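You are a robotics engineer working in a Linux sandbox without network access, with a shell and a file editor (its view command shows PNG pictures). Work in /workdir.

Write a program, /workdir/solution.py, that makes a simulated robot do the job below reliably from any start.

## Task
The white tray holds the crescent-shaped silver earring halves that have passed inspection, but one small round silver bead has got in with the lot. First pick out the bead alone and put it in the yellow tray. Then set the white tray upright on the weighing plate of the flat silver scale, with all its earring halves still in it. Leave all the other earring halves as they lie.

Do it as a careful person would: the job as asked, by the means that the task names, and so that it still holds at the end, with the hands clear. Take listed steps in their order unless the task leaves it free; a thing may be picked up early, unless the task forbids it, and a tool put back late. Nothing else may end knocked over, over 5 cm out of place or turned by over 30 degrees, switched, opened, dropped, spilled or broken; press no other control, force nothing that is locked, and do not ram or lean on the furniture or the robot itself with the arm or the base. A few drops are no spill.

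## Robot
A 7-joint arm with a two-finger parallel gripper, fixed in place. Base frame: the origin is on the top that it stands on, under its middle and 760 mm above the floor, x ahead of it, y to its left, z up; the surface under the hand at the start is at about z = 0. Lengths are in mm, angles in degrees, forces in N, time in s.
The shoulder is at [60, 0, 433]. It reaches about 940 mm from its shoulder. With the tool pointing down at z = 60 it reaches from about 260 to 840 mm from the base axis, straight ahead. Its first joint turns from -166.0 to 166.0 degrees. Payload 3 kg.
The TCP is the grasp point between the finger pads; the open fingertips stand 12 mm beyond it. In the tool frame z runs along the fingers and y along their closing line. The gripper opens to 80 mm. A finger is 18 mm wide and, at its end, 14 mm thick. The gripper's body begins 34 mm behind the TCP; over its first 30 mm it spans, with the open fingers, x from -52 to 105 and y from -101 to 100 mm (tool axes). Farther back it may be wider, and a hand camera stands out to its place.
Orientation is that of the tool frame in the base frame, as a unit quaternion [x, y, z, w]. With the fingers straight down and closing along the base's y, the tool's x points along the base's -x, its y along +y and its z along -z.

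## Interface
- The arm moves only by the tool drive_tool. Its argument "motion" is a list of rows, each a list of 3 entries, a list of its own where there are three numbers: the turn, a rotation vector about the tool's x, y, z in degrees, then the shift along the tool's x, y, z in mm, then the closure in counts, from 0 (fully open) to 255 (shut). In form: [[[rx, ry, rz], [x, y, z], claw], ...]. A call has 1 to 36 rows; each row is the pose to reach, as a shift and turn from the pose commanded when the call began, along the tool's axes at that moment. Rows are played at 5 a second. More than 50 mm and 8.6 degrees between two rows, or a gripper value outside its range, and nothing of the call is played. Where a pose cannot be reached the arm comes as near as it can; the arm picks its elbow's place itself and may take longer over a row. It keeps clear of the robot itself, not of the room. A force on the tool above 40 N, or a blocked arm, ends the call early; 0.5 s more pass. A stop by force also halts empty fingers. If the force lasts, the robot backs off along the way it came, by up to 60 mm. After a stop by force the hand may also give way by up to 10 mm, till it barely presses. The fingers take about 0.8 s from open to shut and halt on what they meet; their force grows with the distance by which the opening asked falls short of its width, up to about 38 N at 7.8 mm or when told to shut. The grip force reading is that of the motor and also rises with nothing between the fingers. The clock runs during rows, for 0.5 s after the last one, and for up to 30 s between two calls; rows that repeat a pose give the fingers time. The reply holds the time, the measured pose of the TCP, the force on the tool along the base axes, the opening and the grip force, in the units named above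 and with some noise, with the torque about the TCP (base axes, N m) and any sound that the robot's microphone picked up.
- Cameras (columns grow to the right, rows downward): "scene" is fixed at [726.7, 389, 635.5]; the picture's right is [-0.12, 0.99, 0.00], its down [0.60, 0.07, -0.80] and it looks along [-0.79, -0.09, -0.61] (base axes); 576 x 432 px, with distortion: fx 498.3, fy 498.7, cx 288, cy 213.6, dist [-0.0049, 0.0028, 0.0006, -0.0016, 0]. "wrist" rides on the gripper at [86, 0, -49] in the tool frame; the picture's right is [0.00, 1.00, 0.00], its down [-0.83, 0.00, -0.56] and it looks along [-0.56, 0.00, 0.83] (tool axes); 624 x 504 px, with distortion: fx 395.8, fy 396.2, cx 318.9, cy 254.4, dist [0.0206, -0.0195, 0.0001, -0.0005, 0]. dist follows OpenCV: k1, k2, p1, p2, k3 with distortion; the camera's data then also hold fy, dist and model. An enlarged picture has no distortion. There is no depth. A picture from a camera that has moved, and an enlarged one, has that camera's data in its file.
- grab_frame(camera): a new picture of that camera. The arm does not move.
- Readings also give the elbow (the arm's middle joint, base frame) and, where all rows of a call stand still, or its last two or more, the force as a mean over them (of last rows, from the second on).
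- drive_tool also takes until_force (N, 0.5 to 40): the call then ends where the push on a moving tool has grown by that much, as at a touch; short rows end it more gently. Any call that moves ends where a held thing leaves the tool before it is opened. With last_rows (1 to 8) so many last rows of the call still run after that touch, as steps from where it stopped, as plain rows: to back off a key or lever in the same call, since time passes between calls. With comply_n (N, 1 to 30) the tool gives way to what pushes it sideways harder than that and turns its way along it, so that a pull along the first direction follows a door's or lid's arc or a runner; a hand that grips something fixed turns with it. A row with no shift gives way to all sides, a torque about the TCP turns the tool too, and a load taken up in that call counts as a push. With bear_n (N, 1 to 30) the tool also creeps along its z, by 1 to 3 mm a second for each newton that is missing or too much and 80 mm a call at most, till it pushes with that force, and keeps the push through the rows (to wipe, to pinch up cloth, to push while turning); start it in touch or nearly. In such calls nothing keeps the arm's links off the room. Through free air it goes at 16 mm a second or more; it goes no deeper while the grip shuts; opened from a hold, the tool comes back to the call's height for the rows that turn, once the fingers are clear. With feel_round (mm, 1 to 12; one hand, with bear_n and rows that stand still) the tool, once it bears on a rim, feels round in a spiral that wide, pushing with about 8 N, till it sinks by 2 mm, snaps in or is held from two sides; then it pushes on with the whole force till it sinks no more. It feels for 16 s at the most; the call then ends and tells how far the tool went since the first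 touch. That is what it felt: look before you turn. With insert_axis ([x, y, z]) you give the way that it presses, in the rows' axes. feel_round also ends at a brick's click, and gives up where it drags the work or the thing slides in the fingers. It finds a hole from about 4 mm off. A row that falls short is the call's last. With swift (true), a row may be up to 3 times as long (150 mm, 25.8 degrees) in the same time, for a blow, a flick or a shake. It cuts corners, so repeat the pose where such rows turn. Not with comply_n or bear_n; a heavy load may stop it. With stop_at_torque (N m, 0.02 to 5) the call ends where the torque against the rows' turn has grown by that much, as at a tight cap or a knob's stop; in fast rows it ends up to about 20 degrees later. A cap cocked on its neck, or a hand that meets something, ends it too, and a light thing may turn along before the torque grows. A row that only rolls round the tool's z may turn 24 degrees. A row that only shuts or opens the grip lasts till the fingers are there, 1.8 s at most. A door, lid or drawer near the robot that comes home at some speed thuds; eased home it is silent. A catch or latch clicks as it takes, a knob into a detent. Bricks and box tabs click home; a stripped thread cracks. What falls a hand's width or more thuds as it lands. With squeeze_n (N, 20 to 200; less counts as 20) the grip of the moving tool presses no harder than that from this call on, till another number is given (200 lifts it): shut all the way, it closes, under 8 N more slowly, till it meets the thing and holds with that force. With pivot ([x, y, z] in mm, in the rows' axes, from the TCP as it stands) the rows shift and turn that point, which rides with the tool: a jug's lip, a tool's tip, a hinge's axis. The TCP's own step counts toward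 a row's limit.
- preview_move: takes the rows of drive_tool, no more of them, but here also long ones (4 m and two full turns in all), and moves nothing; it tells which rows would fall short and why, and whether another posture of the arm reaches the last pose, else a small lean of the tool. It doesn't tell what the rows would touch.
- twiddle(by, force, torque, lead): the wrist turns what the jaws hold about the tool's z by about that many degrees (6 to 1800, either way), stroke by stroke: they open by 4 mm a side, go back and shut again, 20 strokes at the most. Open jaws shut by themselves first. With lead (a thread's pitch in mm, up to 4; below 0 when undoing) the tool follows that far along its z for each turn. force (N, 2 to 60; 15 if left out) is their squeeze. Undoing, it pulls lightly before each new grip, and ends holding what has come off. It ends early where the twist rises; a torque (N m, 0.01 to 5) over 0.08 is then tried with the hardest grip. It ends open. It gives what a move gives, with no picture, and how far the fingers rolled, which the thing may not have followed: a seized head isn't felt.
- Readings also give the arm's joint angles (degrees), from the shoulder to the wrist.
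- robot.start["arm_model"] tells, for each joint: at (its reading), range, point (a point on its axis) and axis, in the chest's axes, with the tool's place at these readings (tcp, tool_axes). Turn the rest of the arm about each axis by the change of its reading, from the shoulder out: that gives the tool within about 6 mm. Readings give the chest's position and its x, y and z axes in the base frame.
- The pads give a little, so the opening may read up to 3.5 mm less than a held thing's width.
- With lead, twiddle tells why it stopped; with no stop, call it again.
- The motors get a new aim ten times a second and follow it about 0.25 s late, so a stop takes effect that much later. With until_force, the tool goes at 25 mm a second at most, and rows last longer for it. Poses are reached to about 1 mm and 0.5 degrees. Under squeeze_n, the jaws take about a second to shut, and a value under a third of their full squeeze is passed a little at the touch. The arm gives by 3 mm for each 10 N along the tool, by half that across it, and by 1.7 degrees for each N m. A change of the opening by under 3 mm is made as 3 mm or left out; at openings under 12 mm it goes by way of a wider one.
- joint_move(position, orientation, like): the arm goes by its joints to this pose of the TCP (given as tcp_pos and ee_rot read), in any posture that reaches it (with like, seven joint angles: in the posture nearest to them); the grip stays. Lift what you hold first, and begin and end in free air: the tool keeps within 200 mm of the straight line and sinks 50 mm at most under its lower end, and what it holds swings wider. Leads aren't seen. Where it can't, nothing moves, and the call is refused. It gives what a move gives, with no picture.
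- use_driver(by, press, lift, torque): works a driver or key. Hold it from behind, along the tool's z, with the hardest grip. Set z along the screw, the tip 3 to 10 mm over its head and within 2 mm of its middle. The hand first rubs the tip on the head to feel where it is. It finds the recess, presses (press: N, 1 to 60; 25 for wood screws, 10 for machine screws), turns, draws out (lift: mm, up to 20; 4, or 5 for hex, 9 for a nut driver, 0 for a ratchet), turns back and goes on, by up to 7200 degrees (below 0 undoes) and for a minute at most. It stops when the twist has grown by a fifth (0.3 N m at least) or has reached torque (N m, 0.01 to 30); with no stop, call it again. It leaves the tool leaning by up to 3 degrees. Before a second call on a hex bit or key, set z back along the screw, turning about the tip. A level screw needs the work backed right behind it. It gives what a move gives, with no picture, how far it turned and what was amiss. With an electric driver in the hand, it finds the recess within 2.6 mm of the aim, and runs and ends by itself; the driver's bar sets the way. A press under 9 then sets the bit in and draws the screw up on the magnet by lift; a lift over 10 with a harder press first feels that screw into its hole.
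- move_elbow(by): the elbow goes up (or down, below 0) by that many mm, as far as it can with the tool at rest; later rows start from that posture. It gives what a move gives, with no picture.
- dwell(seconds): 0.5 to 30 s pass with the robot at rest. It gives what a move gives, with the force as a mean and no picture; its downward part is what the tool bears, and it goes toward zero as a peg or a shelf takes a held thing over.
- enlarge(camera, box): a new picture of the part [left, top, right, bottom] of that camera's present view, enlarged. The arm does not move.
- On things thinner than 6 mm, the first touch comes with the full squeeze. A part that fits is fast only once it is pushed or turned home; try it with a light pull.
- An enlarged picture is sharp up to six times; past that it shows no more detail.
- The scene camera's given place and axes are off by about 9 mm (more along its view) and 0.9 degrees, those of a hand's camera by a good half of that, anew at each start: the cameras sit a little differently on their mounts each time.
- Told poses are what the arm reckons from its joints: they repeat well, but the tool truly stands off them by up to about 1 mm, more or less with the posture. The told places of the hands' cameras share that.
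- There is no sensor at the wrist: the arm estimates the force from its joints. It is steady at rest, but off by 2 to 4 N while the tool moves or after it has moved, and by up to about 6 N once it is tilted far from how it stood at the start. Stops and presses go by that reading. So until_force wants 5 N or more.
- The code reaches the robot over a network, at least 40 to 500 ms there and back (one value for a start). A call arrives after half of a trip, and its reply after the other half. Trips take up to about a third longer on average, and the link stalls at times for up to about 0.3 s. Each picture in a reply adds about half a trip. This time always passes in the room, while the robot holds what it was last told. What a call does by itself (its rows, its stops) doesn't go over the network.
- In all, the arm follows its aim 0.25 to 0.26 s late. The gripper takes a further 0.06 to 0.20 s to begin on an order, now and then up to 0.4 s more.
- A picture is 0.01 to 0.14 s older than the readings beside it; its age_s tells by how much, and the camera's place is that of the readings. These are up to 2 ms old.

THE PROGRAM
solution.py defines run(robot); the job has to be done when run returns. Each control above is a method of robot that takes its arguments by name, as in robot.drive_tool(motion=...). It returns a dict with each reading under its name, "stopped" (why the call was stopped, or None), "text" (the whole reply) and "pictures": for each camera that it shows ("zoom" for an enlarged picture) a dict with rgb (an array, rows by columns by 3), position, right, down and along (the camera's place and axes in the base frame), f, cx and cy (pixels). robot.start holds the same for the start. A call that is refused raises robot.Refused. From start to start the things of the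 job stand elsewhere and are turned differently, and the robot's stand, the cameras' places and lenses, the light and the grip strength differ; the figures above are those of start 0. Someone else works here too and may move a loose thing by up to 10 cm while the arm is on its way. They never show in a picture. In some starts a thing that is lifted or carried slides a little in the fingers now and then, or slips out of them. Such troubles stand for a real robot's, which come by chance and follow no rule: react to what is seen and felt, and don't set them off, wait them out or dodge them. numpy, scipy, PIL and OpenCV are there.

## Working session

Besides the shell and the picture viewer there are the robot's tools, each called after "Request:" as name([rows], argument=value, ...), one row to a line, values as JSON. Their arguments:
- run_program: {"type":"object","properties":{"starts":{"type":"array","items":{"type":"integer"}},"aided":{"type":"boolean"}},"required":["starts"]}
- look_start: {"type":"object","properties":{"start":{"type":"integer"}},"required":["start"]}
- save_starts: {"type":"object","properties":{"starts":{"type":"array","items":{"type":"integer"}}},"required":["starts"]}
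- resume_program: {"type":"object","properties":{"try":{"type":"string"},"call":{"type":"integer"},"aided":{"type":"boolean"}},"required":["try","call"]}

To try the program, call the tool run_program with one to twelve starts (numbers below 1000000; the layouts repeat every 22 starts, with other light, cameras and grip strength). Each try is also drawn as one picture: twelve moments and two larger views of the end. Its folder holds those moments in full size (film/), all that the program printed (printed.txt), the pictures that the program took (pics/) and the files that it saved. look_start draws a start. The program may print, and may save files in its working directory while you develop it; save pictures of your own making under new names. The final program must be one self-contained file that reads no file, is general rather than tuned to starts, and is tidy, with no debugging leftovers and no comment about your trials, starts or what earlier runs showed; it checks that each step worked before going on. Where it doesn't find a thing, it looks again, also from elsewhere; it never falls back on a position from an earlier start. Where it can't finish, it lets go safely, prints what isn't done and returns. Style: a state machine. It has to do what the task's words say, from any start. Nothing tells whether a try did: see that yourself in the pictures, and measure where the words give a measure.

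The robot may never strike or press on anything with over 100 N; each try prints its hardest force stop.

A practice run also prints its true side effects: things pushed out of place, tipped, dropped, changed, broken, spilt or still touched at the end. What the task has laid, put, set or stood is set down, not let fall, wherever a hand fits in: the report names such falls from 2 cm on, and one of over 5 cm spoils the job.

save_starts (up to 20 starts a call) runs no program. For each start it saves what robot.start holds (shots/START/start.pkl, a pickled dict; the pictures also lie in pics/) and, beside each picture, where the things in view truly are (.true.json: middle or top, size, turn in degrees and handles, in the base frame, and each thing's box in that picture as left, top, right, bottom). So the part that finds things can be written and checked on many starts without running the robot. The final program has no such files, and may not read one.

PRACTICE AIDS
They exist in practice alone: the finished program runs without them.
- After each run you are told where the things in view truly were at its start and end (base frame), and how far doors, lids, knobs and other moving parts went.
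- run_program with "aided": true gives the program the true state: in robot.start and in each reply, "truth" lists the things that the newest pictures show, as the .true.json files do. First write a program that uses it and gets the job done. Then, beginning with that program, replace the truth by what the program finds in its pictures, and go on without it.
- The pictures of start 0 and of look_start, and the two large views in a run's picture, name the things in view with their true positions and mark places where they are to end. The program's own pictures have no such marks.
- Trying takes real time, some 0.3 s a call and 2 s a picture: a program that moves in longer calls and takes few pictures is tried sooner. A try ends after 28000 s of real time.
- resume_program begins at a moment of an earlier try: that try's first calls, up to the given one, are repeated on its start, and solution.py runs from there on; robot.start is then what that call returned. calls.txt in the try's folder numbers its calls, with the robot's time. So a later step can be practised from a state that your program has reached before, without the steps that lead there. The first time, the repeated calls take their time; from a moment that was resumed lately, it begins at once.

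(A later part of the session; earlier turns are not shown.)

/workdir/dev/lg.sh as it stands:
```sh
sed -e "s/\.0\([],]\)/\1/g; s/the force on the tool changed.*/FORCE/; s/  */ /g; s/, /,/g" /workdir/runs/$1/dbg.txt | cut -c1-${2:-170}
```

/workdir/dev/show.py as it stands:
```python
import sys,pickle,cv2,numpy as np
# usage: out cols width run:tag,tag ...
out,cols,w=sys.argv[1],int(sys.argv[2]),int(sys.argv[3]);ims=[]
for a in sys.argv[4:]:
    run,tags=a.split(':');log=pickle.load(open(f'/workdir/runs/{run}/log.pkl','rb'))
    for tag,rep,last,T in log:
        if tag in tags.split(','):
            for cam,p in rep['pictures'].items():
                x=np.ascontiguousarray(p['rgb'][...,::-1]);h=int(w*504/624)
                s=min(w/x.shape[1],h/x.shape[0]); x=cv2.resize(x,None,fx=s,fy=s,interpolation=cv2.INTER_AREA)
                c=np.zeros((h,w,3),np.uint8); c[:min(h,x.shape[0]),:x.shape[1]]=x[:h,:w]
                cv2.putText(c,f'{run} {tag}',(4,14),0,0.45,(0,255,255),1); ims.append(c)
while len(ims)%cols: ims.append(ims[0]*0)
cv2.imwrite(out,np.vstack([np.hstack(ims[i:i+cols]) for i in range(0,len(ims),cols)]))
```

Request:
run_program(starts=[4,0,3,5], aided=true)

```text
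start 4: the program ran to its end; ended at 182 s after 120 calls; force stops 0; side effects: group half was pushed out of place; picture: runs/030_start4/film.png
truly, at the start (base frame, mm): silver bead middle [181.0, -198.0, 9.0], turned -45.0 degrees; bent parts tray middle [273.0, -314.0, 10.0], turned 143.0 degrees; good parts tray middle [177.0, -198.0, 10.0], turned -42.0 degrees; bench scale pan top [97.0, -376.0, 18.0], turned -43.0 degrees; recast drawer middle [451.0, -528.0, 178.0], slid to 0.0 (shut 0.0, open 105.0); magnifying glass middle [407.0, -258.0, 9.0], turned -30.0 degrees; samples drawer middle [451.0, -528.0, 126.0], slid to 0.0 (shut 0.0, open 105.0); broken parts tray middle [251.0, -124.0, 10.0], turned -49.0 degrees; bent drawer middle [384.0, -595.0, 178.0], slid to 0.0 (shut 0.0, open 105.0); lid middle [548.0, -413.0, 51.0], turned -41.0 degrees; gold drawer middle [451.0, -528.0, 74.0], slid to 0.0 (shut 0.0, open 105.0); parts shovel middle [283.0, -466.0, 7.0], turned -113.0 degrees; beads drawer middle [384.0, -595.0, 126.0], slid to 0.0 (shut 0.0, open 105.0); packing box middle [548.0, -413.0, 26.0], turned -41.0 degrees; small parts chest middle [386.0, -598.0, 108.0], turned -135.0 degrees; black drawer middle [384.0, -595.0, 74.0], slid to 0.0 (shut 0.0, open 105.0)
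truly, at the end (base frame, mm): silver bead middle [273.0, -314.0, 9.0], turned -43.0 degrees; bent parts tray middle [273.0, -314.0, 10.0], turned 143.0 degrees; good parts tray middle [98.0, -376.0, 28.0], turned 46.0 degrees; bench scale pan top [97.0, -376.0, 18.0], turned -43.0 degrees; bench scale tare button middle [67.0, -489.0, 19.0], slid to -0.0 (shut 0.0, open 2.0); steel weighing dish middle [145.0, -534.0, 15.0], turned -45.0 degrees; set-aside earring half middle [80.0, -411.0, 23.0], turned 43.0 degrees; set-aside earring half middle [47.0, -387.0, 23.0], turned 81.0 degrees; set-aside earring half middle [55.0, -376.0, 23.0], turned 132.0 degrees; bench scale middle [85.0, -389.0, 9.0], turned -43.0 degrees; bent drawer middle [384.0, -595.0, 178.0], slid to 0.0 (shut 0.0, open 105.0); set-aside earring half middle [104.0, -322.0, 23.0], turned -90.0 degrees; seconds drawer middle [317.0, -663.0, 74.0], slid to 0.0 (shut 0.0, open 105.0); beads drawer middle [384.0, -595.0, 126.0], slid to 0.0 (shut 0.0, open 105.0); parts shovel middle [283.0, -466.0, 7.0], turned -113.0 degrees; tweezers leaf middle [-23.0, -333.0, 4.0], turned to -0.0 degrees (shut 0.0, open 6.0)
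truly, parts that move: recast drawer slides from 0 (shut) to 105 (open) mm: 0 at the start, 0 to 0 on the way, 0 at the end; samples drawer slides from 0 (shut) to 105 (open) mm: 0 at the start, 0 to 0 on the way, 0 at the end; bent drawer slides from 0 (shut) to 105 (open) mm: 0 at the start, 0 to 0 on the way, 0 at the end; gold drawer slides from 0 (shut) to 105 (open) mm: 0 at the start, 0 to 0 on the way, 0 at the end; beads drawer slides from 0 (shut) to 105 (open) mm: 0 at the start, 0 to 0 on the way, 0 at the end; black drawer slides from 0 (shut) to 105 (open) mm: 0 at the start, 0 to 0 on the way, 0 at the end; rose drawer slides from 0 (shut) to 105 (open) mm: 0 at the start, 0 to 0 on the way, 0 at the end; bench scale tare button slides from 0 (shut) to 2 (open) mm: -0 at the start, -0 to -0 on the way, -0 at the end
Not done: only 3 of 4 earring halves show in the tray.

start 0: the program ran to its end; ended at 73 s after 56 calls; force stops 0; side effects: none; picture: runs/030_start0/film.png
truly, at the start (base frame, mm): silver bead middle [62.0, 318.0, 9.0], turned 90.0 degrees; bent parts tray middle [83.0, 460.0, 10.0], turned 94.0 degrees; good parts tray middle [65.0, 315.0, 10.0], turned 93.0 degrees; bench scale pan top [247.0, 384.0, 18.0], turned 92.0 degrees; magnifying glass middle [-55.0, 520.0, 9.0], turned 105.0 degrees; lid middle [-45.0, 730.0, 51.0], turned 94.0 degrees; recast drawer middle [105.0, 742.0, 178.0], slid to 0.0 (shut 0.0, open 105.0); packing box middle [-45.0, 730.0, 26.0], turned 94.0 degrees; broken parts tray middle [-40.0, 315.0, 10.0], turned 86.0 degrees; samples drawer middle [105.0, 742.0, 126.0], slid to 0.0 (shut 0.0, open 105.0); set-aside earring half middle [39.0, 346.0, 5.0], turned -50.0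 degrees
truly, at the end (base frame, mm): silver bead middle [83.0, 460.0, 9.0], turned 87.0 degrees; bent parts tray middle [83.0, 460.0, 10.0], turned 94.0 degrees; good parts tray middle [247.0, 386.0, 28.0], turned 2.0 degrees; bench scale pan top [247.0, 384.0, 18.0], turned 92.0 degrees; rose drawer middle [295.0, 742.0, 178.0], slid to 0.0 (shut 0.0, open 105.0); bench scale tare button middle [349.0, 443.0, 19.0], slid to -0.0 (shut 0.0, open 2.0); steel weighing dish middle [325.0, 530.0, 15.0], turned 90.0 degrees; set-aside earring half middle [280.0, 411.0, 23.0], turned -141.0 degrees; rings drawer middle [295.0, 742.0, 126.0], slid to 0.0 (shut 0.0, open 105.0); bent drawer middle [200.0, 742.0, 178.0], slid to 0.0 (shut 0.0, open 105.0); set-aside earring half middle [220.0, 415.0, 23.0], turned 149.0 degrees; bench scale middle [265.0, 385.0, 9.0], turned 92.0 degrees; set-aside earring half middle [207.0, 394.0, 23.0], turned 69.0 degrees; beads drawer middle [200.0, 742.0, 126.0], slid to 0.0 (shut 0.0, open 105.0); seconds drawer middle [295.0, 742.0, 74.0], slid to 0.0 (shut 0.0, open 105.0); set-aside earring half middle [210.0, 371.0, 23.0], turned -1.0 degrees
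truly, parts that move: recast drawer slides from 0 (shut) to 105 (open) mm: 0 at the start, 0 to 0 on the way, 0 at the end; samples drawer slides from 0 (shut) to 105 (open) mm: 0 at the start, 0 to 0 on the way, 0 at the end; bent drawer slides from 0 (shut) to 105 (open) mm: 0 at the start, 0 to 0 on the way, 0 at the end; beads drawer slides from 0 (shut) to 105 (open) mm: 0 at the start, 0 to 0 on the way, 0 at the end; gold drawer slides from 0 (shut) to 105 (open) mm: 0 at the start, 0 to 0 on the way, 0 at the end; tweezers leaf turns from 0 (shut) to 6 (open) degrees: -0 at the start, -0 to -0 on the way, -0 at the end; bench scale tare button slides from 0 (shut) to 2 (open) mm: -0 at the start, -0 to -0 on the way, -0 at the end; plated drawer slides from 0 (shut) to 105 (open) mm: 0 at the start, 0 to 0 on the way, 0 at the end
Done.

start 3: the program ran to its end; ended at 113 s after 93 calls; force stops 0; side effects: none; picture: runs/030_start3/film.png
truly, at the start (base frame, mm): silver bead middle [269.0, 181.0, 9.0], turned 45.0 degrees; bent parts tray middle [410.0, 321.0, 10.0], turned 46.0 degrees; good parts tray middle [269.0, 177.0, 10.0], turned 48.0 degrees; bench scale pan top [446.0, 97.0, 18.0], turned 47.0 degrees; set-aside earring half middle [272.0, 218.0, 5.0], turned -95.0 degrees; magnifying glass middle [329.0, 407.0, 9.0], turned 60.0 degrees; recast drawer middle [599.0, 451.0, 178.0], slid to 0.0 (shut 0.0, open 105.0); broken parts tray middle [195.0, 251.0, 10.0], turned 41.0 degrees; samples drawer middle [599.0, 451.0, 126.0], slid to 0.0 (shut 0.0, open 105.0); set-aside earring half middle [253.0, 140.0, 5.0], turned 45.0 degrees; parts shovel middle [536.0, 283.0, 7.0], turned -23.0 degrees; bent drawer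 middle [666.0, 383.0, 178.0], slid to 0.0 (shut 0.0, open 105.0); lid middle [484.0, 548.0, 51.0], turned 49.0 degrees; gold drawer middle [599.0, 451.0, 74.0], slid to 0.0 (shut 0.0, open 105.0); beads drawer middle [666.0, 383.0, 126.0], slid to 0.0 (shut 0.0, open 105.0); bench scale middle [460.0, 85.0, 9.0], turned 47.0 degrees
truly, at the end (base frame, mm): silver bead middle [411.0, 321.0, 9.0], turned 27.0 degrees; bent parts tray middle [410.0, 321.0, 10.0], turned 46.0 degrees; good parts tray middle [447.0, 97.0, 28.0], turned -43.0 degrees; bench scale pan top [446.0, 97.0, 18.0], turned 47.0 degrees; set-aside earring half middle [488.0, 93.0, 23.0], turned 174.0 degrees; bench scale tare button middle [560.0, 66.0, 19.0], slid to -0.0 (shut 0.0, open 2.0); bench scale middle [460.0, 85.0, 9.0], turned 47.0 degrees; set-aside earring half middle [448.0, 138.0, 23.0], turned 104.0 degrees; set-aside earring half middle [410.0, 113.0, 23.0], turned -46.0 degrees; set-aside earring half middle [424.0, 132.0, 23.0], turned 24.0 degrees; steel weighing dish middle [605.0, 145.0, 15.0], turned 45.0 degrees; tweezers leaf middle [404.0, -23.0, 4.0], turned to -0.0 degrees (shut 0.0, open 6.0); steel tweezers middle [394.0, -20.0, 4.0], turned 123.0 degrees; parts shovel middle [536.0, 283.0, 7.0], turned -23.0 degrees; rejected broken earring half middle [329.0, -116.0, 1.0], turned -115.0 degrees; rejected broken earring half middle [318.0, -118.0, 1.0], turned 175.0 degrees
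truly, parts that move: recast drawer slides from 0 (shut) to 105 (open) mm: 0 at the start, 0 to 0 on the way, 0 at the end; samples drawer slides from 0 (shut) to 105 (open) mm: 0 at the start, 0 to 0 on the way, 0 at the end; bent drawer slides from 0 (shut) to 105 (open) mm: 0 at the start, 0 to 0 on the way, 0 at the end; gold drawer slides from 0 (shut) to 105 (open) mm: 0 at the start, 0 to 0 on the way, 0 at the end; beads drawer slides from 0 (shut) to 105 (open) mm: 0 at the start, 0 to 0 on the way, 0 at the end; bench scale tare button slides from 0 (shut) to 2 (open) mm: -0 at the start, -0 to -0 on the way, -0 at the end; tweezers leaf turns from 0 (shut) to 6 (open) degrees: -0 at the start, -0 to -0 on the way, -0 at the end; copper drawer slides from 0 (shut) to 105 (open) mm: 0 at the start, 0 to 0 on the way, 0 at the end
Stopped: the scale is nowhere to be seen.
Not done: the white tray is not on the scale.

start 5: the program ran to its end; ended at 78 s after 57 calls; force stops 0; side effects: none; picture: runs/030_start5/film.png
truly, at the start (base frame, mm): silver bead middle [269.0, 181.0, 9.0], turned 45.0 degrees; bent parts tray middle [354.0, 269.0, 10.0], turned 43.0 degrees; good parts tray middle [269.0, 177.0, 10.0], turned 48.0 degrees; bench scale pan top [446.0, 97.0, 18.0], turned 47.0 degrees; magnifying glass middle [329.0, 407.0, 9.0], turned 60.0 degrees; set-aside earring half middle [272.0, 218.0, 5.0], turned -95.0 degrees; recast drawer middle [599.0, 451.0, 178.0], slid to 0.0 (shut 0.0, open 105.0); broken parts tray middle [195.0, 251.0, 10.0], turned 41.0 degrees; samples drawer middle [599.0, 451.0, 126.0], slid to 0.0 (shut 0.0, open 105.0); parts shovel middle [536.0, 283.0, 7.0], turned -23.0 degrees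; lid middle [484.0, 548.0, 51.0], turned 49.0 degrees; gold drawer middle [599.0, 451.0, 74.0], slid to 0.0 (shut 0.0, open 105.0); packing box middle [484.0, 548.0, 26.0], turned 49.0 degrees; beads drawer middle [666.0, 383.0, 126.0], slid to 0.0 (shut 0.0, open 105.0); plated drawer middle [599.0, 451.0, 22.0], slid to 0.0 (shut 0.0, open 105.0); gold-plated ring middle [603.0, 425.0, 13.0], turned -1.0 degrees
truly, at the end (base frame, mm): silver bead middle [357.0, 265.0, 9.0], turned 44.0 degrees; bent parts tray middle [353.0, 269.0, 10.0], turned 43.0 degrees; good parts tray middle [448.0, 98.0, 28.0], turned -43.0 degrees; bench scale pan top [446.0, 97.0, 18.0], turned 47.0 degrees; bench scale tare button middle [560.0, 66.0, 19.0], slid to -0.0 (shut 0.0, open 2.0); steel weighing dish middle [605.0, 145.0, 15.0], turned 45.0 degrees; set-aside earring half middle [489.0, 94.0, 23.0], turned 174.0 degrees; set-aside earring half middle [449.0, 138.0, 23.0], turned 104.0 degrees; bench scale middle [460.0, 85.0, 9.0], turned 47.0 degrees; set-aside earring half middle [426.0, 132.0, 23.0], turned 24.0 degrees; set-aside earring half middle [411.0, 114.0, 23.0], turned -46.0 degrees; parts shovel middle [536.0, 283.0, 7.0], turned -23.0 degrees; small parts chest middle [669.0, 386.0, 108.0], turned -45.0 degrees; copper drawer middle [734.0, 316.0, 22.0], slid to 0.0 (shut 0.0, open 105.0); tweezers leaf middle [404.0, -23.0, 4.0], turned to -0.0 degrees (shut 0.0, open 6.0); steel tweezers middle [394.0, -20.0, 4.0], turned 123.0 degrees
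truly, parts that move: recast drawer slides from 0 (shut) to 105 (open) mm: 0 at the start, 0 to 0 on the way, 0 at the end; samples drawer slides from 0 (shut) to 105 (open) mm: 0 at the start, 0 to 0 on the way, 0 at the end; gold drawer slides from 0 (shut) to 105 (open) mm: 0 at the start, 0 to 0 on the way, 0 at the end; beads drawer slides from 0 (shut) to 105 (open) mm: 0 at the start, 0 to 0 on the way, 0 at the end; plated drawer slides from 0 (shut) to 105 (open) mm: 0 at the start, 0 to 0 on the way, 0 at the end; bench scale tare button slides from 0 (shut) to 2 (open) mm: -0 at the start, -0 to -0 on the way, -0 at the end; tweezers leaf turns from 0 (shut) to 6 (open) degrees: -0 at the start, -0 to -0 on the way, -0 at the end; seconds drawer slides from 0 (shut) to 105 (open) mm: 0 at the start, 0 to 0 on the way, 0 at the end
Not done: only 4 of 5 earring halves show in the tray.
```

```bash
cd /workdir && sh dev/lg.sh 030_start4 150 | sed -n '/check_bead/,$p'
```

```text
 43.5 check_bead State.FIND_SCALE 
 43.5 pic 16 W [177,-198,10] -42.0 0 B [273,-314,9]
 43.5 find_by_colour (0.96 P(291,-308,0.0 h144.0 t0.0)) 
 43.5 find_by_colour (0.98 P(98.5,-385,0.0 h48.0 t0.0)) 
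 49.7 drive 12 [73.6,-539,311.3] -104 [-97,8,8,128,-2,44,-164] Fz -2.4 w 79.9 
 49.7 pic 17 W [177,-198,10] -42.0 0 B [273,-314,9]
 49.7 find_by_colour (0.92 P(87.5,-385,0.0 h48.0 t0.0)) 
 49.7 fit_scale (0.96 P(85.6,-389.4,0.0 h46.8 t0.0) [132]) 
 49.7 face_display P(85.6,-389.4,0.0 h-133.2 t0.0) 
 49.7 find_scale State.GRIP_TRAY [1.2s]
 53.5 drive 12 [201.9,-242,109.4] -65 [-52,18,-14,171,-27,-10,-154] Fz -2.6 w 79.9 
 53.5 pic 18 W [177,-198,10] -42.0 0 B [273,-314,9]
 53.5 pic 19 W [177,-198,10] -42.0 0 B [273,-314,9]
 53.5 spot_tray (P(176.9,-197.4,0.1 h137.7 t0.1) [136]) 
 53.5 settled P(176.9,-197.3,0.0 h137.8 t0.0) 
 53.5 fit_scale (0.22 P(85.4,-388.9,0.0 h-133.1 t0.0) [30]) 
 53.5 scale_still_there True 
 53.5 find_contents ([192] [152] [223] [132]) 
 53.5 things_on_mat [2896] 
 53.5 can_reach True 
 56.9 drive 5 [204.8,-170.1,53.3] -42 [-35,36,-18,171,-26,-24,-164] Fz -1.7 w 51.0 
 58.2 drive 3 [204.8,-170.3,53.2] -42 [-35,36,-18,171,-26,-24,-164] Fz -1.7 w 16.1 
 58.2 pic 20 W [177,-198,10] -42.0 0 B [273,-314,9]
 58.2 still_there True 
 61.4 drive 9 [203.5,-169.1,17.5] -42 [-37,46,-14,166,-20,-29,-167] Fz -1.0 w 11.9 
 61.4 feel_down True 
 63.4 drive 3 [203.4,-169,17.5] -42 [-37,46,-14,166,-20,-29,-167] Fz -1.0 w 2.4 
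 63.4 pic 21 W [177,-198,10] -42.0 0 B [273,-314,9]
 63.4 grip_tray State.CARRY_TRAY 
 63.4 way_onto (P(147.4,-231.3,0.0 h137.8 t0.0) P(137,-243.5,0.0 h137.8 t0.0) P(89.9,-298,0.0 h137.8 t0.0) True) 
 66.5 drive 8 [174.3,-202.6,40] -42 [-44,40,-20,168,-28,-25,-171] Fz -2.7 w 2.4 
 66.5 pic 22 W [147,-231,33] -43.0 0 B [273,-314,9]
 66.5 follow_slide True 
 66.5 hold P(-0.6,-38.8,17.1 h179.9 t4.0) tray P(147.8,-230.8,22.8 h137.8 t0.1)
 68.7 drive 4 [163.4,-215.2,39.1] -42 [-46,40,-21,166,-31,-24,-172] Fz -2.3 w 2.4 
 68.7 pic 23 W [136,-243,31] -43.0 0 B [273,-314,9]
 68.7 follow_slide False 
 68.7 hold P(-0.6,-36.9,29.5 h179.9 t4.1) tray P(137.9,-242.4,10.1 h137.8 t0.9)
 70.9 drive 4 [163.7,-215.6,30.5] -43 [-45,43,-20,166,-27,-26,-173] Fz 5.1 w 2.9 
 72.7 drive 2 [163.5,-215.9,29.8] -42 [-46,43,-20,166,-28,-26,-174] Fz 7.5 w 3.1 
 72.7 feel_down False 
 75.6 drive 3 [163.5,-216.4,31.4] -43 [-44,43,-21,166,-27,-26,-173] Fz -1.5 w 13.6 
 75.6 carry_tray State.CHECK_TRAY 
 77.2 drive 4 [164.9,-216.5,59.3] -42 [-49,34,-21,169,-33,-20,-173] Fz -2.3 w 13.6 
 79.0 drive 2 [164.7,-217.3,64.9] -42 [-49,32,-21,169,-34,-19,-174] Fz -1.3 w 80.1 
 82.2 drive 12 [131.2,-271.1,110.4] -121 [-71,18,-8,172,-16,-10,-123] Fz -1.3 w 80.1 
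 82.2 pic 24 W [137,-244,20] -43.0 15 B [273,-314,9]
 82.2 pic 25 W [137,-244,20] -43.0 15 B [273,-314,9]
 82.2 spot_tray (None [43]) 
 85.7 drive 8 [169.9,-381.6,290.3] -79 [-88,-12,15,156,5,36,-179] Fz -1.4 w 80.1 
 85.7 pic 26 W [137,-244,20] -43.0 15 B [273,-314,9]
 85.7 spot_tray (P(135.4,-244.5,8.1 h-42.8 t15.2) [132]) [6.5s]
 94.9 drive 7 [128.8,-277.3,118] -121 [-72,16,-13,170,-33,-6,-110] Fz -0.9 w 80.1 
 94.9 pic 27 W [137,-244,20] -43.0 15 B [273,-314,9]
 94.9 pic 28 W [137,-244,20] -43.0 15 B [273,-314,9]
 94.9 spot_tray (P(135.1,-245.5,10.3 h-42.8 t14.9) [118]) 
 94.9 settled P(135.1,-245.5,10.3 h-42.8 t14.9) 
 94.9 find_contents ([120] [20] [454] [188]) 
 98.8 drive 10 [81.8,-531.2,290.9] -93 [-115,10,27,130,-7,41,-170] Fz -1.8 w 80.1 
 98.8 pic 29 W [137,-244,20] -43.0 15 B [273,-314,9]
 98.8 find_by_colour (0.81 P(85.6,-383.9,0.0 h42.0 t0.0)) 
 98.8 fit_scale (0.90 P(85.7,-389.2,0.0 h46.9 t0.0) [124]) 
 98.8 face_display P(85.7,-389.2,0.0 h-133.1 t0.0) 
 98.8 check_tray State.GRIP_TRAY [7.1s]
102.4 drive 10 [143.2,-274.9,120.2] -78 [-76,17,-13,165,-68,-4,-122] Fz -1.4 w 80.1 
102.4 pic 30 W [137,-244,20] -43.0 15 B [273,-314,9]
102.4 pic 31 W [137,-244,20] -43.0 15 B [273,-314,9]
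102.4 spot_tray (P(135.1,-245.6,10.2 h-42.8 t14.9) [136]) 
102.4 settled P(135.1,-245.6,10.2 h-42.8 t14.9) 
102.4 fit_scale (0.22 P(84.8,-389.5,0.0 h-132.3 t0.0) [31]) 
102.4 scale_still_there True 
102.4 find_contents ([123] [19] [453] [145]) 
102.4 things_on_mat [1012] 
102.4 can_reach True 
106.2 drive 8 [117.8,-264.2,71.1] -42 [-24,45,-42,169,-26,-33,-169] Fz -2.5 w 30.4 
107.7 drive 3 [117.8,-263.8,71.2] -43 [-24,46,-42,169,-26,-33,-169] Fz -1.9 w 12.3 
107.7 pic 32 W [137,-244,20] -43.0 15 B [273,-314,9]
107.7 still_there True 
110.0 drive 8 [114.8,-267.3,53.9] -43 [-38,44,-25,168,-6,-33,-189] Fz -2.0 w 12.3 [('out of reach,approached as far as the arm can','row 5 (row 5: joi
111.2 drive 5 [114.2,-268.1,49.3] -43 [-39,45,-24,168,-3,-32,-190] Fz -2.0 w 12.3 [('out of reach,approached as far as the arm can','row 2 (row 2: joi
112.4 drive 4 [113,-269.1,47.2] -43 [-39,45,-24,167,-4,-33,-190] Fz -2.0 w 12.3 [('out of reach,approached as far as the arm can','row 2 (row 2: joint
112.4 feel_down False 
113.9 drive 3 [113,-269.1,47.2] -43 [-39,45,-24,167,-4,-33,-190] Fz -2.0 w 12.3 
113.9 grip_tray State.GRIP_TRAY 
115.3 drive 3 [116.7,-265.6,64.3] -43 [-37,41,-26,170,-3,-30,-191] Fz -1.0 w 12.3 
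117.7 drive 8 [141.5,-275.1,120.5] -79 [-73,14,-4,172,-13,-6,-166] Fz -0.8 w 80.1 
117.7 pic 33 W [137,-244,20] -43.0 15 B [273,-314,9]
117.7 pic 34 W [137,-244,20] -43.0 15 B [273,-314,9]
117.7 spot_tray (P(135.5,-245.6,10.5 h-42.8 t14.9) [135]) 
117.7 settled P(135.5,-245.6,10.5 h-42.8 t14.9) 
117.7 fit_scale (0.22 P(85.1,-389.5,0.0 h-132.3 t0.0) [30]) 
117.7 scale_still_there True 
117.7 find_contents ([134] [20] [479] [150]) 
117.7 things_on_mat [1050] 
117.7 can_reach True 
121.6 drive 8 [122.1,-266.7,71.6] -43 [-33,40,-29,170,-7,-30,-187] Fz -1.8 w 32.8 
123.0 drive 3 [122.2,-266.5,71.4] -43 [-33,40,-29,170,-7,-30,-187] Fz -2.2 w 12.1 
123.0 pic 35 W [137,-244,20] -43.0 15 B [273,-314,9]
123.0 still_there True 
125.8 drive 9 [118.1,-272.6,46.3] -43 [-39,45,-24,167,-3,-33,-190] Fz -3.4 w 12.1 [('out of reach,approached as far as the arm can','row 7 (row 7: joi
127.0 drive 3 [117,-273.2,41.7] -43 [-40,46,-23,166,-3,-32,-190] Fz -3.2 w 12.1 [('out of reach,approached as far as the arm can','row 2 (row 2: joint
128.0 drive 2 [117.2,-273.3,40.9] -43 [-40,46,-23,166,-3,-32,-190] Fz -2.4 w 12.1 [('out of reach,approached as far as the arm can','row 1 (row 1: joi
128.0 feel_down False 
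129.4 drive 3 [117.2,-273.4,40.9] -43 [-40,46,-23,166,-3,-32,-190] Fz -2.5 w 12.1 
129.4 grip_tray State.GRIP_TRAY 
130.9 drive 3 [121.2,-269.7,63.8] -43 [-37,40,-25,169,-3,-30,-191] Fz -3.1 w 12.1 
133.3 drive 8 [142.3,-274,121.1] -78 [-72,14,-4,172,-12,-6,-167] Fz -2.5 w 79.6 
133.3 pic 36 W [137,-244,20] -43.0 15 B [273,-314,9]
133.3 pic 37 W [137,-244,20] -43.0 15 B [273,-314,9]
133.3 spot_tray (P(135.4,-245.5,10.2 h-42.8 t14.8) [136]) 
133.3 settled P(135.4,-245.5,10.2 h-42.8 t14.8) 
133.3 fit_scale (0.22 P(85.2,-389.4,0.0 h-132.4 t0.0) [31]) 
133.3 scale_still_there True 
133.3 find_contents ([140] [16] [477] [150] [17]) 
133.3 things_on_mat [1102] 
133.3 can_reach True 
137.7 drive 8 [115.1,-260.7,70.4] -42 [-35,40,-28,171,-6,-32,-189] Fz -1.3 w 37.2 
139.2 drive 3 [115,-260.9,70.4] -42 [-35,40,-28,171,-6,-32,-189] Fz -1.3 w 11.9 
139.2 pic 38 W [137,-244,20] -43.0 15 B [273,-314,9]
139.2 still_there True 
141.1 drive 8 [114.1,-261.8,61.5] -42 [-38,42,-25,170,-4,-33,-190] Fz -1.7 w 11.9 [('out of reach,approached as far as the arm can','row 3 (row 3: joi
142.3 drive 7 [113.1,-263.8,58] -43 [-39,43,-24,169,-4,-33,-191] Fz -1.5 w 11.9 [('out of reach,approached as far as the arm can','row 2 (row 2: joint
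143.6 drive 6 [111.9,-265,54.6] -43 [-39,44,-24,169,-4,-33,-191] Fz -1.6 w 11.9 [('out of reach,approached as far as the arm can','row 2 (row 2: joint
143.6 feel_down False 
145.0 drive 3 [112,-265.1,54.6] -43 [-39,44,-24,169,-4,-33,-191] Fz -1.8 w 11.9 
145.0 grip_tray State.GRIP_TRAY 
146.2 drive 2 [113.5,-262.8,64.8] -43 [-38,41,-25,170,-4,-32,-191] Fz -2.0 w 11.9 
148.7 drive 8 [142.2,-274.5,120.1] -78 [-70,15,-6,172,-12,-6,-166] Fz -1.1 w 80.1 
148.7 pic 39 W [137,-244,20] -43.0 15 B [273,-314,9]
148.7 pic 40 W [137,-244,20] -43.0 15 B [273,-314,9]
148.7 spot_tray (P(135.4,-245.5,10.3 h-42.8 t14.8) [135]) 
148.7 settled P(135.4,-245.5,10.3 h-42.8 t14.8) 
148.7 fit_scale (0.22 P(85.2,-389.3,0.0 h-132.5 t0.0) [30]) 
148.7 scale_still_there True 
148.7 find_contents ([129] [25] [466] [162]) 
148.7 things_on_mat [1054] 
148.7 can_reach True 
157.5 drive 23 [119.6,-263,71.6] 137 [-140,38,44,160,-124,39,64] Fz -1.9 w 11.4 
157.5 pic 41 W [137,-244,20] -43.0 15 B [273,-314,9]
157.5 still_there True 
160.6 drive 9 [112.5,-269.7,36.6] 137 [-137,45,38,156,-129,42,65] Fz -2.3 w 11.4 
160.6 feel_down True 
163.0 drive 3 [112.6,-269.7,36.6] 137 [-137,46,38,156,-129,42,65] Fz -1.9 w 2.4 
163.0 pic 42 W [137,-245,20] -43.0 15 B [273,-314,9]
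163.0 grip_tray State.CARRY_TRAY 
163.0 way_onto (P(135.4,-245.5,0.0 h-42.8 t0.0) P(135.4,-245.5,0.0 h-42.8 t0.0) P(90.2,-297.6,0.0 h-42.8 t0.0) True) 
165.4 drive 5 [108.9,-274.5,39] 137 [-140,46,34,152,-115,26,45] Fz -2.2 w 2.4 
165.4 pic 43 W [136,-247,32] -43.0 0 B [273,-314,9]
165.4 follow_slide True 
165.4 hold P(-0.2,-39.2,17.2 h179.6 t0.1) tray P(135.5,-245.7,21.7 h-42.5 t0.2)
167.6 drive 4 [108.7,-273.5,38.9] 137 [-140,46,34,152,-115,26,46] Fz -1.9 w 2.4 
167.6 pic 44 W [136,-247,32] -43.0 0 B [273,-314,9]
167.6 follow_slide True 
167.6 hold P(-0.2,-39.2,16.8 h179.6 t0.6) tray P(135.3,-244.9,21.8 h-42.7 t0.5)
172.4 drive 17 [126.3,-403.2,37.5] -134 [-130,48,34,136,-86,25,-65] Fz -1.2 w 2.4 
173.7 drive 2 [125.9,-403.3,37.5] -133 [-129,48,34,136,-86,25,-66] Fz 0.4 w 2.4 stopped in row 2: FORCE
173.7 feel_down False 
175.3 drive 3 [125.9,-403.3,37.5] -133 [-129,48,34,136,-86,25,-66] Fz -0.2 w 14.5 
175.3 carry_tray State.CHECK_TRAY 
176.7 drive 3 [126.5,-403.4,64.9] -133 [-131,43,36,139,-81,25,-70] Fz -1.3 w 14.5 
178.4 drive 4 [84,-391.8,127.9] -131 [-146,30,46,148,-68,23,-86] Fz -0.9 w 80.1 
178.4 pic 45 W [98,-376,28] 46.0 0 B [273,-314,9]
178.4 pic 46 W [98,-376,28] 46.0 0 B [273,-314,9]
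178.4 spot_tray (P(98,-376,18.1 h46.2 t0.1) [136]) 
178.4 settled P(98.1,-375.9,18.0 h46.2 t0.0) 
178.4 find_contents ([150] [369] [209]) 
181.8 drive 8 [81.8,-532.3,290.2] -93 [-144,16,56,129,-19,43,-162] Fz -3.2 w 80.1 
181.8 pic 47 W [98,-376,28] 46.0 0 B [273,-314,9]
181.8 find_by_colour (0.92 P(85.7,-383.7,0.0 h48.0 t0.0)) 
181.8 fit_scale (0.94 P(85.6,-389.1,0.0 h47.0 t0.0) [130]) 
181.8 face_display P(85.6,-389.1,0.0 h-133.0 t0.0) 
181.8 check_tray State.DONE 
```

```bash
cd /workdir && sh dev/lg.sh 030_start3 130 | sed -n '/carry_tray/,$p' | head -40; sh dev/lg.sh 030_start5 130 | grep -E "find_contents|find_bead|hold|FORCE|left"
```

```text
 87.5 carry_tray State.CHECK_TRAY 
 89.0 drive 4 [472,125,65.2] -43 [38,49,-32,118,-120,-28,4] Fz -0.5 w 14.7 
 90.5 drive 4 [465.4,86,128] -33 [39,41,-37,121,-132,-33,-1] Fz -0.4 w 79.8 
 90.5 pic 29 W [447,97,28] -43.0 0 B [411,321,9]
 90.5 pic 30 W [447,97,28] -43.0 0 B [411,321,9]
 90.5 spot_tray (P(447.2,97.3,18.0 h-42.4 t0.1) [133]) 
 90.5 settled P(447.2,97.3,18.0 h-42.5 t0.0) 
 90.5 find_contents ([144] [199] [126] [170]) 
 92.5 drive 8 [490,90.1,157.2] -25 [23,36,-15,113,-164,-33,22] Fz 0.5 w 79.8 [('out of reach,approached as far as the arm can','ro
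 92.5 pic 31 W [447,97,28] -43.0 0 B [411,321,9]
 92.5 find_by_colour (0.91 P(454.2,85,0.0 h132.0 t0.0)) 
 92.5 fit_scale (0.49 P(461.6,85,0.0 h136.8 t0.0) [67]) 
 92.5 face_display P(461.6,85,0.0 h136.8 t0.0) 
 92.5 pic 32 W [447,97,28] -43.0 0 B [411,321,9]
 92.5 find_by_colour (0.99 P(381.8,308,0.0 h48.0 t0.0)) 
 92.5 find_by_colour (0.65 P(431.2,71.5,0.0 h138.0 t0.0)) 
 95.2 drive 7 [491.9,88.7,161.6] -25 [22,35,-14,113,-164,-33,21] Fz 0.8 w 79.8 [('out of reach,approached as far as the arm can','
 95.2 pic 33 W [447,97,28] -43.0 0 B [411,321,9]
 95.2 find_by_colour (0.92 P(453.2,88,0.0 h138.0 t0.0)) 
 95.2 fit_scale (0.49 P(461.7,85.1,0.0 h136.8 t0.0) [67]) 
 95.2 face_display P(461.7,85.1,0.0 h136.8 t0.0) 
 96.6 drive 11 [493.4,96.9,164.6] -23 [23,35,-14,113,-164,-32,21] Fz 0.3 w 79.8 [('out of reach,approached as far as the arm can',
 96.6 pic 34 W [447,97,28] -43.0 0 B [411,321,9]
 96.6 find_by_colour (0.90 P(453.2,88,0.0 h138.0 t0.0)) 
 98.0 drive 6 [495.4,96.8,166.8] -22 [23,35,-14,113,-164,-33,20] Fz -0.1 w 79.8 [('out of reach,approached as far as the arm can',
 98.0 pic 35 W [447,97,28] -43.0 0 B [411,321,9]
 98.0 find_by_colour (0.92 P(453.2,88,0.0 h138.0 t0.0)) 
 98.0 fit_scale (0.51 P(461.2,85.2,0.0 h136.8 t0.0) [71]) 
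 98.0 face_display P(461.2,85.2,0.0 h136.8 t0.0) 
 99.3 drive 7 [497.1,96.7,169.8] -22 [23,34,-14,113,-165,-33,20] Fz -0.8 w 79.8 [('out of reach,approached as far as the arm can',
 99.3 pic 36 W [447,97,28] -43.0 0 B [411,321,9]
 99.3 find_by_colour (0.93 P(454.2,85,0.0 h132.0 t0.0)) 
 99.3 fit_scale (0.51 P(461.4,84.9,0.0 h136.8 t0.0) [70]) 
 99.3 face_display P(461.4,84.9,0.0 h136.8 t0.0) 
100.8 drive 6 [498.2,97.1,172.6] -21 [23,34,-14,113,-165,-32,20] Fz -0.3 w 79.8 [('out of reach,approached as far as the arm can',
100.8 pic 37 W [447,97,28] -43.0 0 B [411,321,9]
100.8 find_by_colour (0.93 P(451.7,82.5,0.0 h138.0 t0.0)) 
102.1 drive 6 [500.2,97,174.3] -21 [23,34,-15,112,-165,-33,19] Fz -1.1 w 79.8 [('out of reach,approached as far as the arm can','r
102.1 pic 38 W [447,97,28] -43.0 0 B [411,321,9]
102.1 find_by_colour (0.93 P(451.7,88,0.0 h138.0 t0.0)) 
 24.9 find_bead [268.6,181.3,8.5] 
 24.9 find_contents ([182] [19] [159] [181] [187]) 
 24.9 find_bead State.PICK_BEAD 
 27.5 find_bead [268.6,181.3,8.5] 
 42.1 find_bead [356.5,264.7,8.5] 
 51.4 find_contents ([181] [153] [165] [195]) 
 62.4 hold P(-0.4,39,19.3 h-0.1 t0.3) tray P(303,147.6,19.6 h48.0 t0.1)
 64.2 hold P(-0.4,39.1,20.1 h-0.1 t0.3) tray P(314.4,136.6,21.7 h48.1 t0.1)
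 70.2 drive 2 [474.9,126.5,40.7] -43 [9,38,2,140,-29,2,-98] Fz 1.4 w 2.2 stopped in row 2: FORCE
 74.5 find_contents ([145] [199] [138] [149]) 
```

```bash
cd /workdir && python3 dev/show.py /tmp/a.png 3 624 030_start4:21,22,23 && sh dev/lg.sh 030_start3 130 | sed -n '/find_yellow/,/carry_tray/p' | grep -v -E "pic|spot_tray|settled|can_reach"
```

```text
 28.7 find_yellow State.FIND_BEAD [1.5s]
 31.6 drive 7 [286.2,187.8,110.3] 35 [42,20,-16,164,-59,-6,-129] Fz -0.7 w 80.1 
 31.6 find_bead [268.5,180.7,8.5] 
 31.6 find_contents ([178] [171] [144] [180]) 
 31.6 find_bead State.PICK_BEAD 
 34.3 drive 3 [269.7,180.5,52.2] 36 [62,39,-28,162,-46,-24,-133] Fz 0.6 w 19.6 
 34.3 find_bead [268.5,180.2,8.5] 
 37.2 drive 9 [268.1,181.2,16.9] 36 [64,48,-26,158,-42,-30,-133] Fz -0.3 w 19.6 
 37.2 feel_down True 
 39.1 drive 3 [268.1,181.2,16.9] 36 [64,48,-26,158,-42,-30,-133] Fz -0.3 w 8.0 
 40.4 drive 3 [267.3,180.7,45.6] 36 [64,41,-28,162,-45,-26,-133] Fz -0.8 w 8.0 
 42.5 drive 7 [410.2,321.8,44.8] 37 [21,42,13,131,-46,12,-140] Fz -0.9 w 8.0 
 42.5 still_there True 
 45.4 drive 7 [410,320.7,16.9] 37 [26,46,9,128,-47,9,-138] Fz 0.2 w 8.0 stopped in row 7: FORCE
 45.4 feel_down True 
 46.9 drive 3 [410,320.7,16.9] 37 [26,46,9,128,-47,9,-138] Fz 0.1 w 20.3 
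 46.9 place_bead State.CHECK_BEAD 
 48.7 drive 5 [409.8,320.5,65] 37 [20,38,15,133,-44,13,-142] Fz -0.4 w 20.3 
 50.0 drive 3 [426.4,333.7,110.1] 37 [14,33,22,133,-39,20,-147] Fz -0.5 w 79.4 
 50.0 find_bead [409.6,321.1,8.5] 
 50.0 check_bead State.FIND_SCALE 
 50.0 find_by_colour (0.82 P(384.5,308,0.0 h48.0 t0.0)) 
 50.0 find_by_colour (0.88 P(428.5,66,0.0 h138.0 t0.0)) 
 55.7 drive 12 [583.6,52.6,309.7] -10 [-21,7,27,131,-4,44,-162] Fz -1.1 w 79.4 
 55.7 find_by_colour (0.94 P(456,88,0.0 h132.0 t0.0)) 
 55.7 fit_scale (0.52 P(459.1,85.1,0.0 h137.3 t0.0) [72]) 
 55.7 face_display P(459.1,85.1,0.0 h-42.7 t0.0) 
 59.3 drive 12 [521.5,383.2,308.9] 25 [3,22,39,114,-18,50,-153] Fz 1.2 w 79.4 
 59.3 find_by_colour (0.81 P(445,88,0.0 h132.0 t0.0)) 
 62.5 drive 10 [587.1,106.7,289] 7 [-19,11,30,129,-8,42,-169] Fz 0.1 w 79.4 
 62.5 find_by_colour (0.95 P(456,82.5,0.0 h132.0 t0.0)) 
 62.5 fit_scale (0.70 P(459.7,85,0.0 h137.2 t0.0) [96]) 
 62.5 face_display P(459.7,85,0.0 h-42.8 t0.0) 
 62.5 find_scale State.GRIP_TRAY [1.4s]
 66.0 drive 12 [286.1,189.3,109.4] 35 [40,21,-15,161,-73,-5,-116] Fz -1.0 w 79.4 
 66.0 fit_scale (0.18 P(460.8,85.6,0.0 h-42.9 t0.0) [25]) 
 66.0 scale_still_there True 
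 66.0 find_contents ([150] [177] [139] [183]) 
 66.0 things_on_mat [2552] 
 68.8 drive 4 [239.3,202.1,52.5] 48 [24,35,7,149,-124,5,-74] Fz 0.2 w 44.4 
 70.1 drive 3 [239.1,202,52.3] 48 [24,35,7,149,-124,5,-74] Fz -0.4 w 14.3 
 70.1 still_there True 
 72.7 drive 8 [239.7,202.2,17.4] 48 [19,42,12,145,-131,10,-70] Fz 0.6 w 11.5 
 72.7 feel_down True 
 75.0 drive 3 [239.7,202.2,17.4] 48 [19,42,12,145,-131,10,-69] Fz 0.6 w 2.4 
 75.0 grip_tray State.CARRY_TRAY 
 75.0 way_onto (P(302.4,146.5,0.0 h48.1 t0.0) P(314.4,135.9,0.0 h48.1 t0.0) P(368.4,88.3,0.0 h48.1 t0.0) True) 
 77.8 drive 8 [273.5,173.3,39.6] 48 [18,38,6,145,-131,5,-74] Fz -1.1 w 2.4 
 77.8 follow_slide True 
 77.8 hold P(-0.1,39.2,18.1 h0.1 t2.6) tray P(303.3,146.7,23.2 h48.2 t2.5)
 79.7 drive 4 [285.3,161.6,39.9] 48 [14,38,5,144,-134,2,-75] Fz 0.3 w 2.4 
 79.7 follow_slide True 
 79.7 hold P(-0.1,39.1,17.6 h0.1 t2.2) tray P(314.3,135.3,22.2 h47.7 t0.1)
 84.5 drive 18 [473,125.8,38.1] -42 [37,53,-31,118,-113,-28,-4] Fz -0.9 w 2.4 
 85.6 drive 2 [472.9,125.5,35.6] -42 [37,53,-30,117,-114,-27,-2] Fz 1.5 w 2.4 
 85.6 feel_down True 
 87.5 drive 3 [473.3,126.2,34.6] -43 [37,53,-30,117,-114,-27,-2] Fz -0.7 w 14.7 
 87.5 carry_tray State.CHECK_TRAY 
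```

View /tmp/a.png

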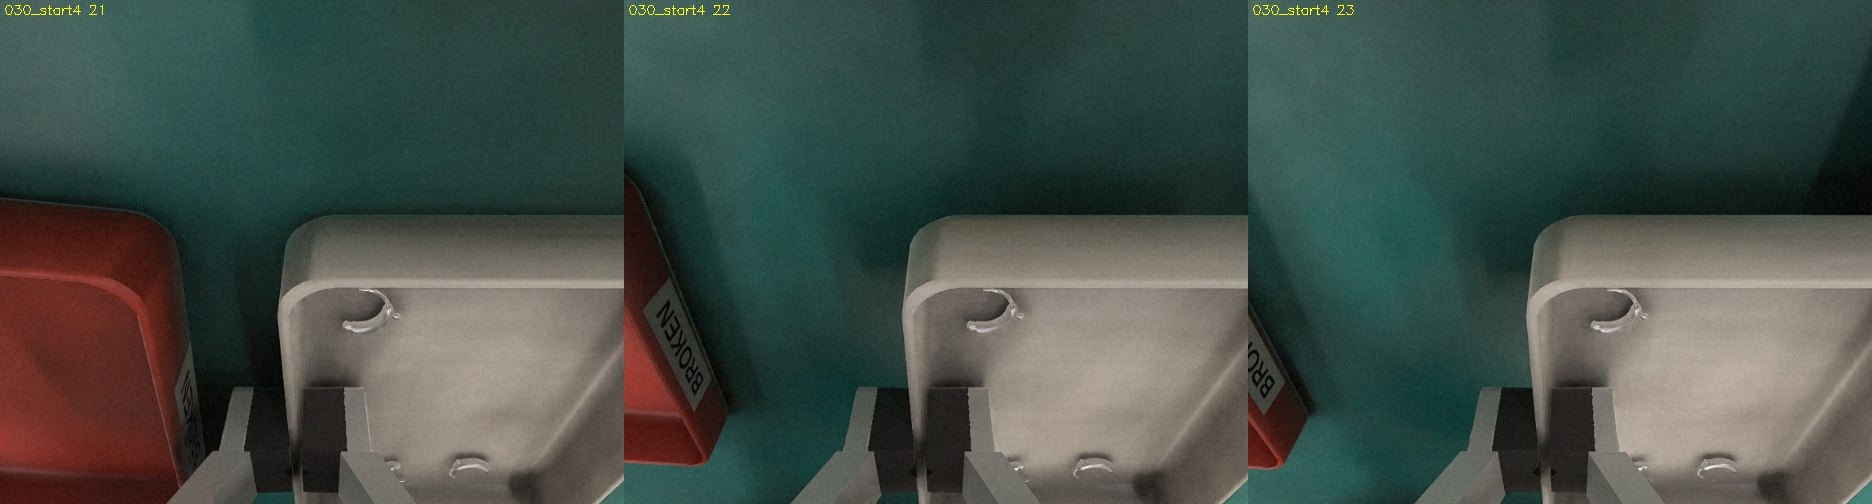

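```bash
cd /workdir && ls dev; ls runs | tr '\n' ' '; for r in runs/0{07,08,09,10,11,12,13,14,15,16,17,18,19,20,21,22,23,24}_*; do echo "$r $(ls $r | tr '\n' ' ' | sed 's/calls.txt film film.png//') $(ls $r/pics | wc -l)"; done | cut -c1-120
```

```text
aided.py
base.py
build.sh
carry.py
colours.py
fk.py
halftest.py
hold.py
hover.py
lg.sh
lib.py
lookup.py
mont.py
mounts.pkl
pinch.py
pinch2.py
reach.py
show.py
span.py
t_bead.py
t_feat.py
t_fit.py
t_form.py
t_geo.py
t_patch.py
t_post.py
t_scene.py
tilttest.py
untangle.py
untangle2.py
untangle3.py
untangle4.py
wrap.py
003_start0 003_start4 004_start0 004_start4 005_start0 005_start4 005_start5 006_start1 006_start10 006_start11 006_start12 006_start2 006_start23 006_start26 006_start3 006_start6 006_start7 006_start8 006_start9 007_start3 008_start3 009_start10 009_start12 009_start6 010_start10 010_start3 010_start6 011_start10 011_start12 011_start3 011_start6 012_start2 013_start2 014_start2 015_start2 016_start12 017_start2 018_start10 018_start3 018_start6 019_start2 020_start10 020_start3 020_start6 021_start23 021_start4 021_start7 023_start177 023_start23 023_start88 024_start177 024_start23 025_start1 026_start1 027_start177 027_start23 028_start177 028_start23 029_start2 029_start4 030_start0 030_start3 030_start4 030_start5 runs/007_start3  log.pkl pics printed.txt solution.py  18
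runs/008_start3  log.pkl pics printed.txt solution.py  26
runs/009_start10 calls.txt dbg.txt film film.png pics printed.txt solution.py  24
runs/009_start12 calls.txt dbg.txt film film.png pics printed.txt solution.py  24
runs/009_start6 calls.txt dbg.txt film film.png pics printed.txt solution.py  24
runs/010_start10 calls.txt dbg.txt ev.txt film film.png pics printed.txt solution.py  102
runs/010_start3 calls.txt dbg.txt ev.txt film film.png pics printed.txt solution.py  102
runs/010_start6 calls.txt dbg.txt ev.txt film film.png pics printed.txt solution.py  102
runs/011_start10 calls.txt dbg.txt ev.txt film film.png pics printed.txt solution.py  102
runs/011_start12 calls.txt dbg.txt ev.txt film film.png pics printed.txt solution.py  98
runs/011_start3 calls.txt dbg.txt ev.txt film film.png pics printed.txt solution.py  102
runs/011_start6 calls.txt dbg.txt ev.txt film film.png pics printed.txt solution.py  98
runs/012_start2 calls.txt dbg.txt ev.txt film film.png log.pkl pics printed.txt solution.py  18
runs/013_start2 calls.txt dbg.txt ev.txt film film.png log.pkl pics printed.txt solution.py  18
runs/014_start2 calls.txt dbg.txt ev.txt film film.png log.pkl pics printed.txt solution.py  20
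runs/015_start2 calls.txt dbg.txt ev.txt film film.png log.pkl pics printed.txt solution.py  20
runs/016_start12 calls.txt dbg.txt film film.png log.pkl pics printed.txt solution.py  66
runs/017_start2 calls.txt dbg.txt ev.txt film film.png log.pkl pics printed.txt solution.py  18
runs/018_start10 calls.txt dbg.txt ev.txt film film.png pics printed.txt solution.py  60
runs/018_start3 calls.txt dbg.txt ev.txt film film.png pics printed.txt solution.py  12
runs/018_start6 calls.txt dbg.txt ev.txt film film.png pics printed.txt solution.py  52
runs/019_start2 calls.txt dbg.txt ev.txt film film.png log.pkl pics printed.txt solution.py  38
runs/020_start10 calls.txt dbg.txt ev.txt film film.png pics printed.txt solution.py  192
runs/020_start3 calls.txt dbg.txt ev.txt film film.png pics printed.txt solution.py  192
runs/020_start6 calls.txt dbg.txt ev.txt film film.png pics printed.txt solution.py  192
runs/021_start23 calls.txt dbg.txt ev.txt film film.png log.pkl pics printed.txt solution.py  18
runs/021_start4 calls.txt dbg.txt ev.txt film film.png log.pkl pics printed.txt solution.py  18
runs/021_start7 calls.txt dbg.txt ev.txt film film.png log.pkl pics printed.txt solution.py  18
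runs/022_*  0
runs/023_start177 calls.txt dbg.txt ev.txt film film.png pics printed.txt solution.py  4
runs/023_start23 calls.txt dbg.txt ev.txt film film.png pics printed.txt solution.py  4
runs/023_start88 calls.txt dbg.txt ev.txt film film.png pics printed.txt solution.py  4
runs/024_start177 calls.txt dbg.txt ev.txt film film.png pics printed.txt solution.py  4
runs/024_start23 calls.txt dbg.txt ev.txt film film.png pics printed.txt solution.py  4ls: cannot access 'runs/022_*': No such file or directory
ls: cannot access 'runs/022_*/pics': No such file or directory
```

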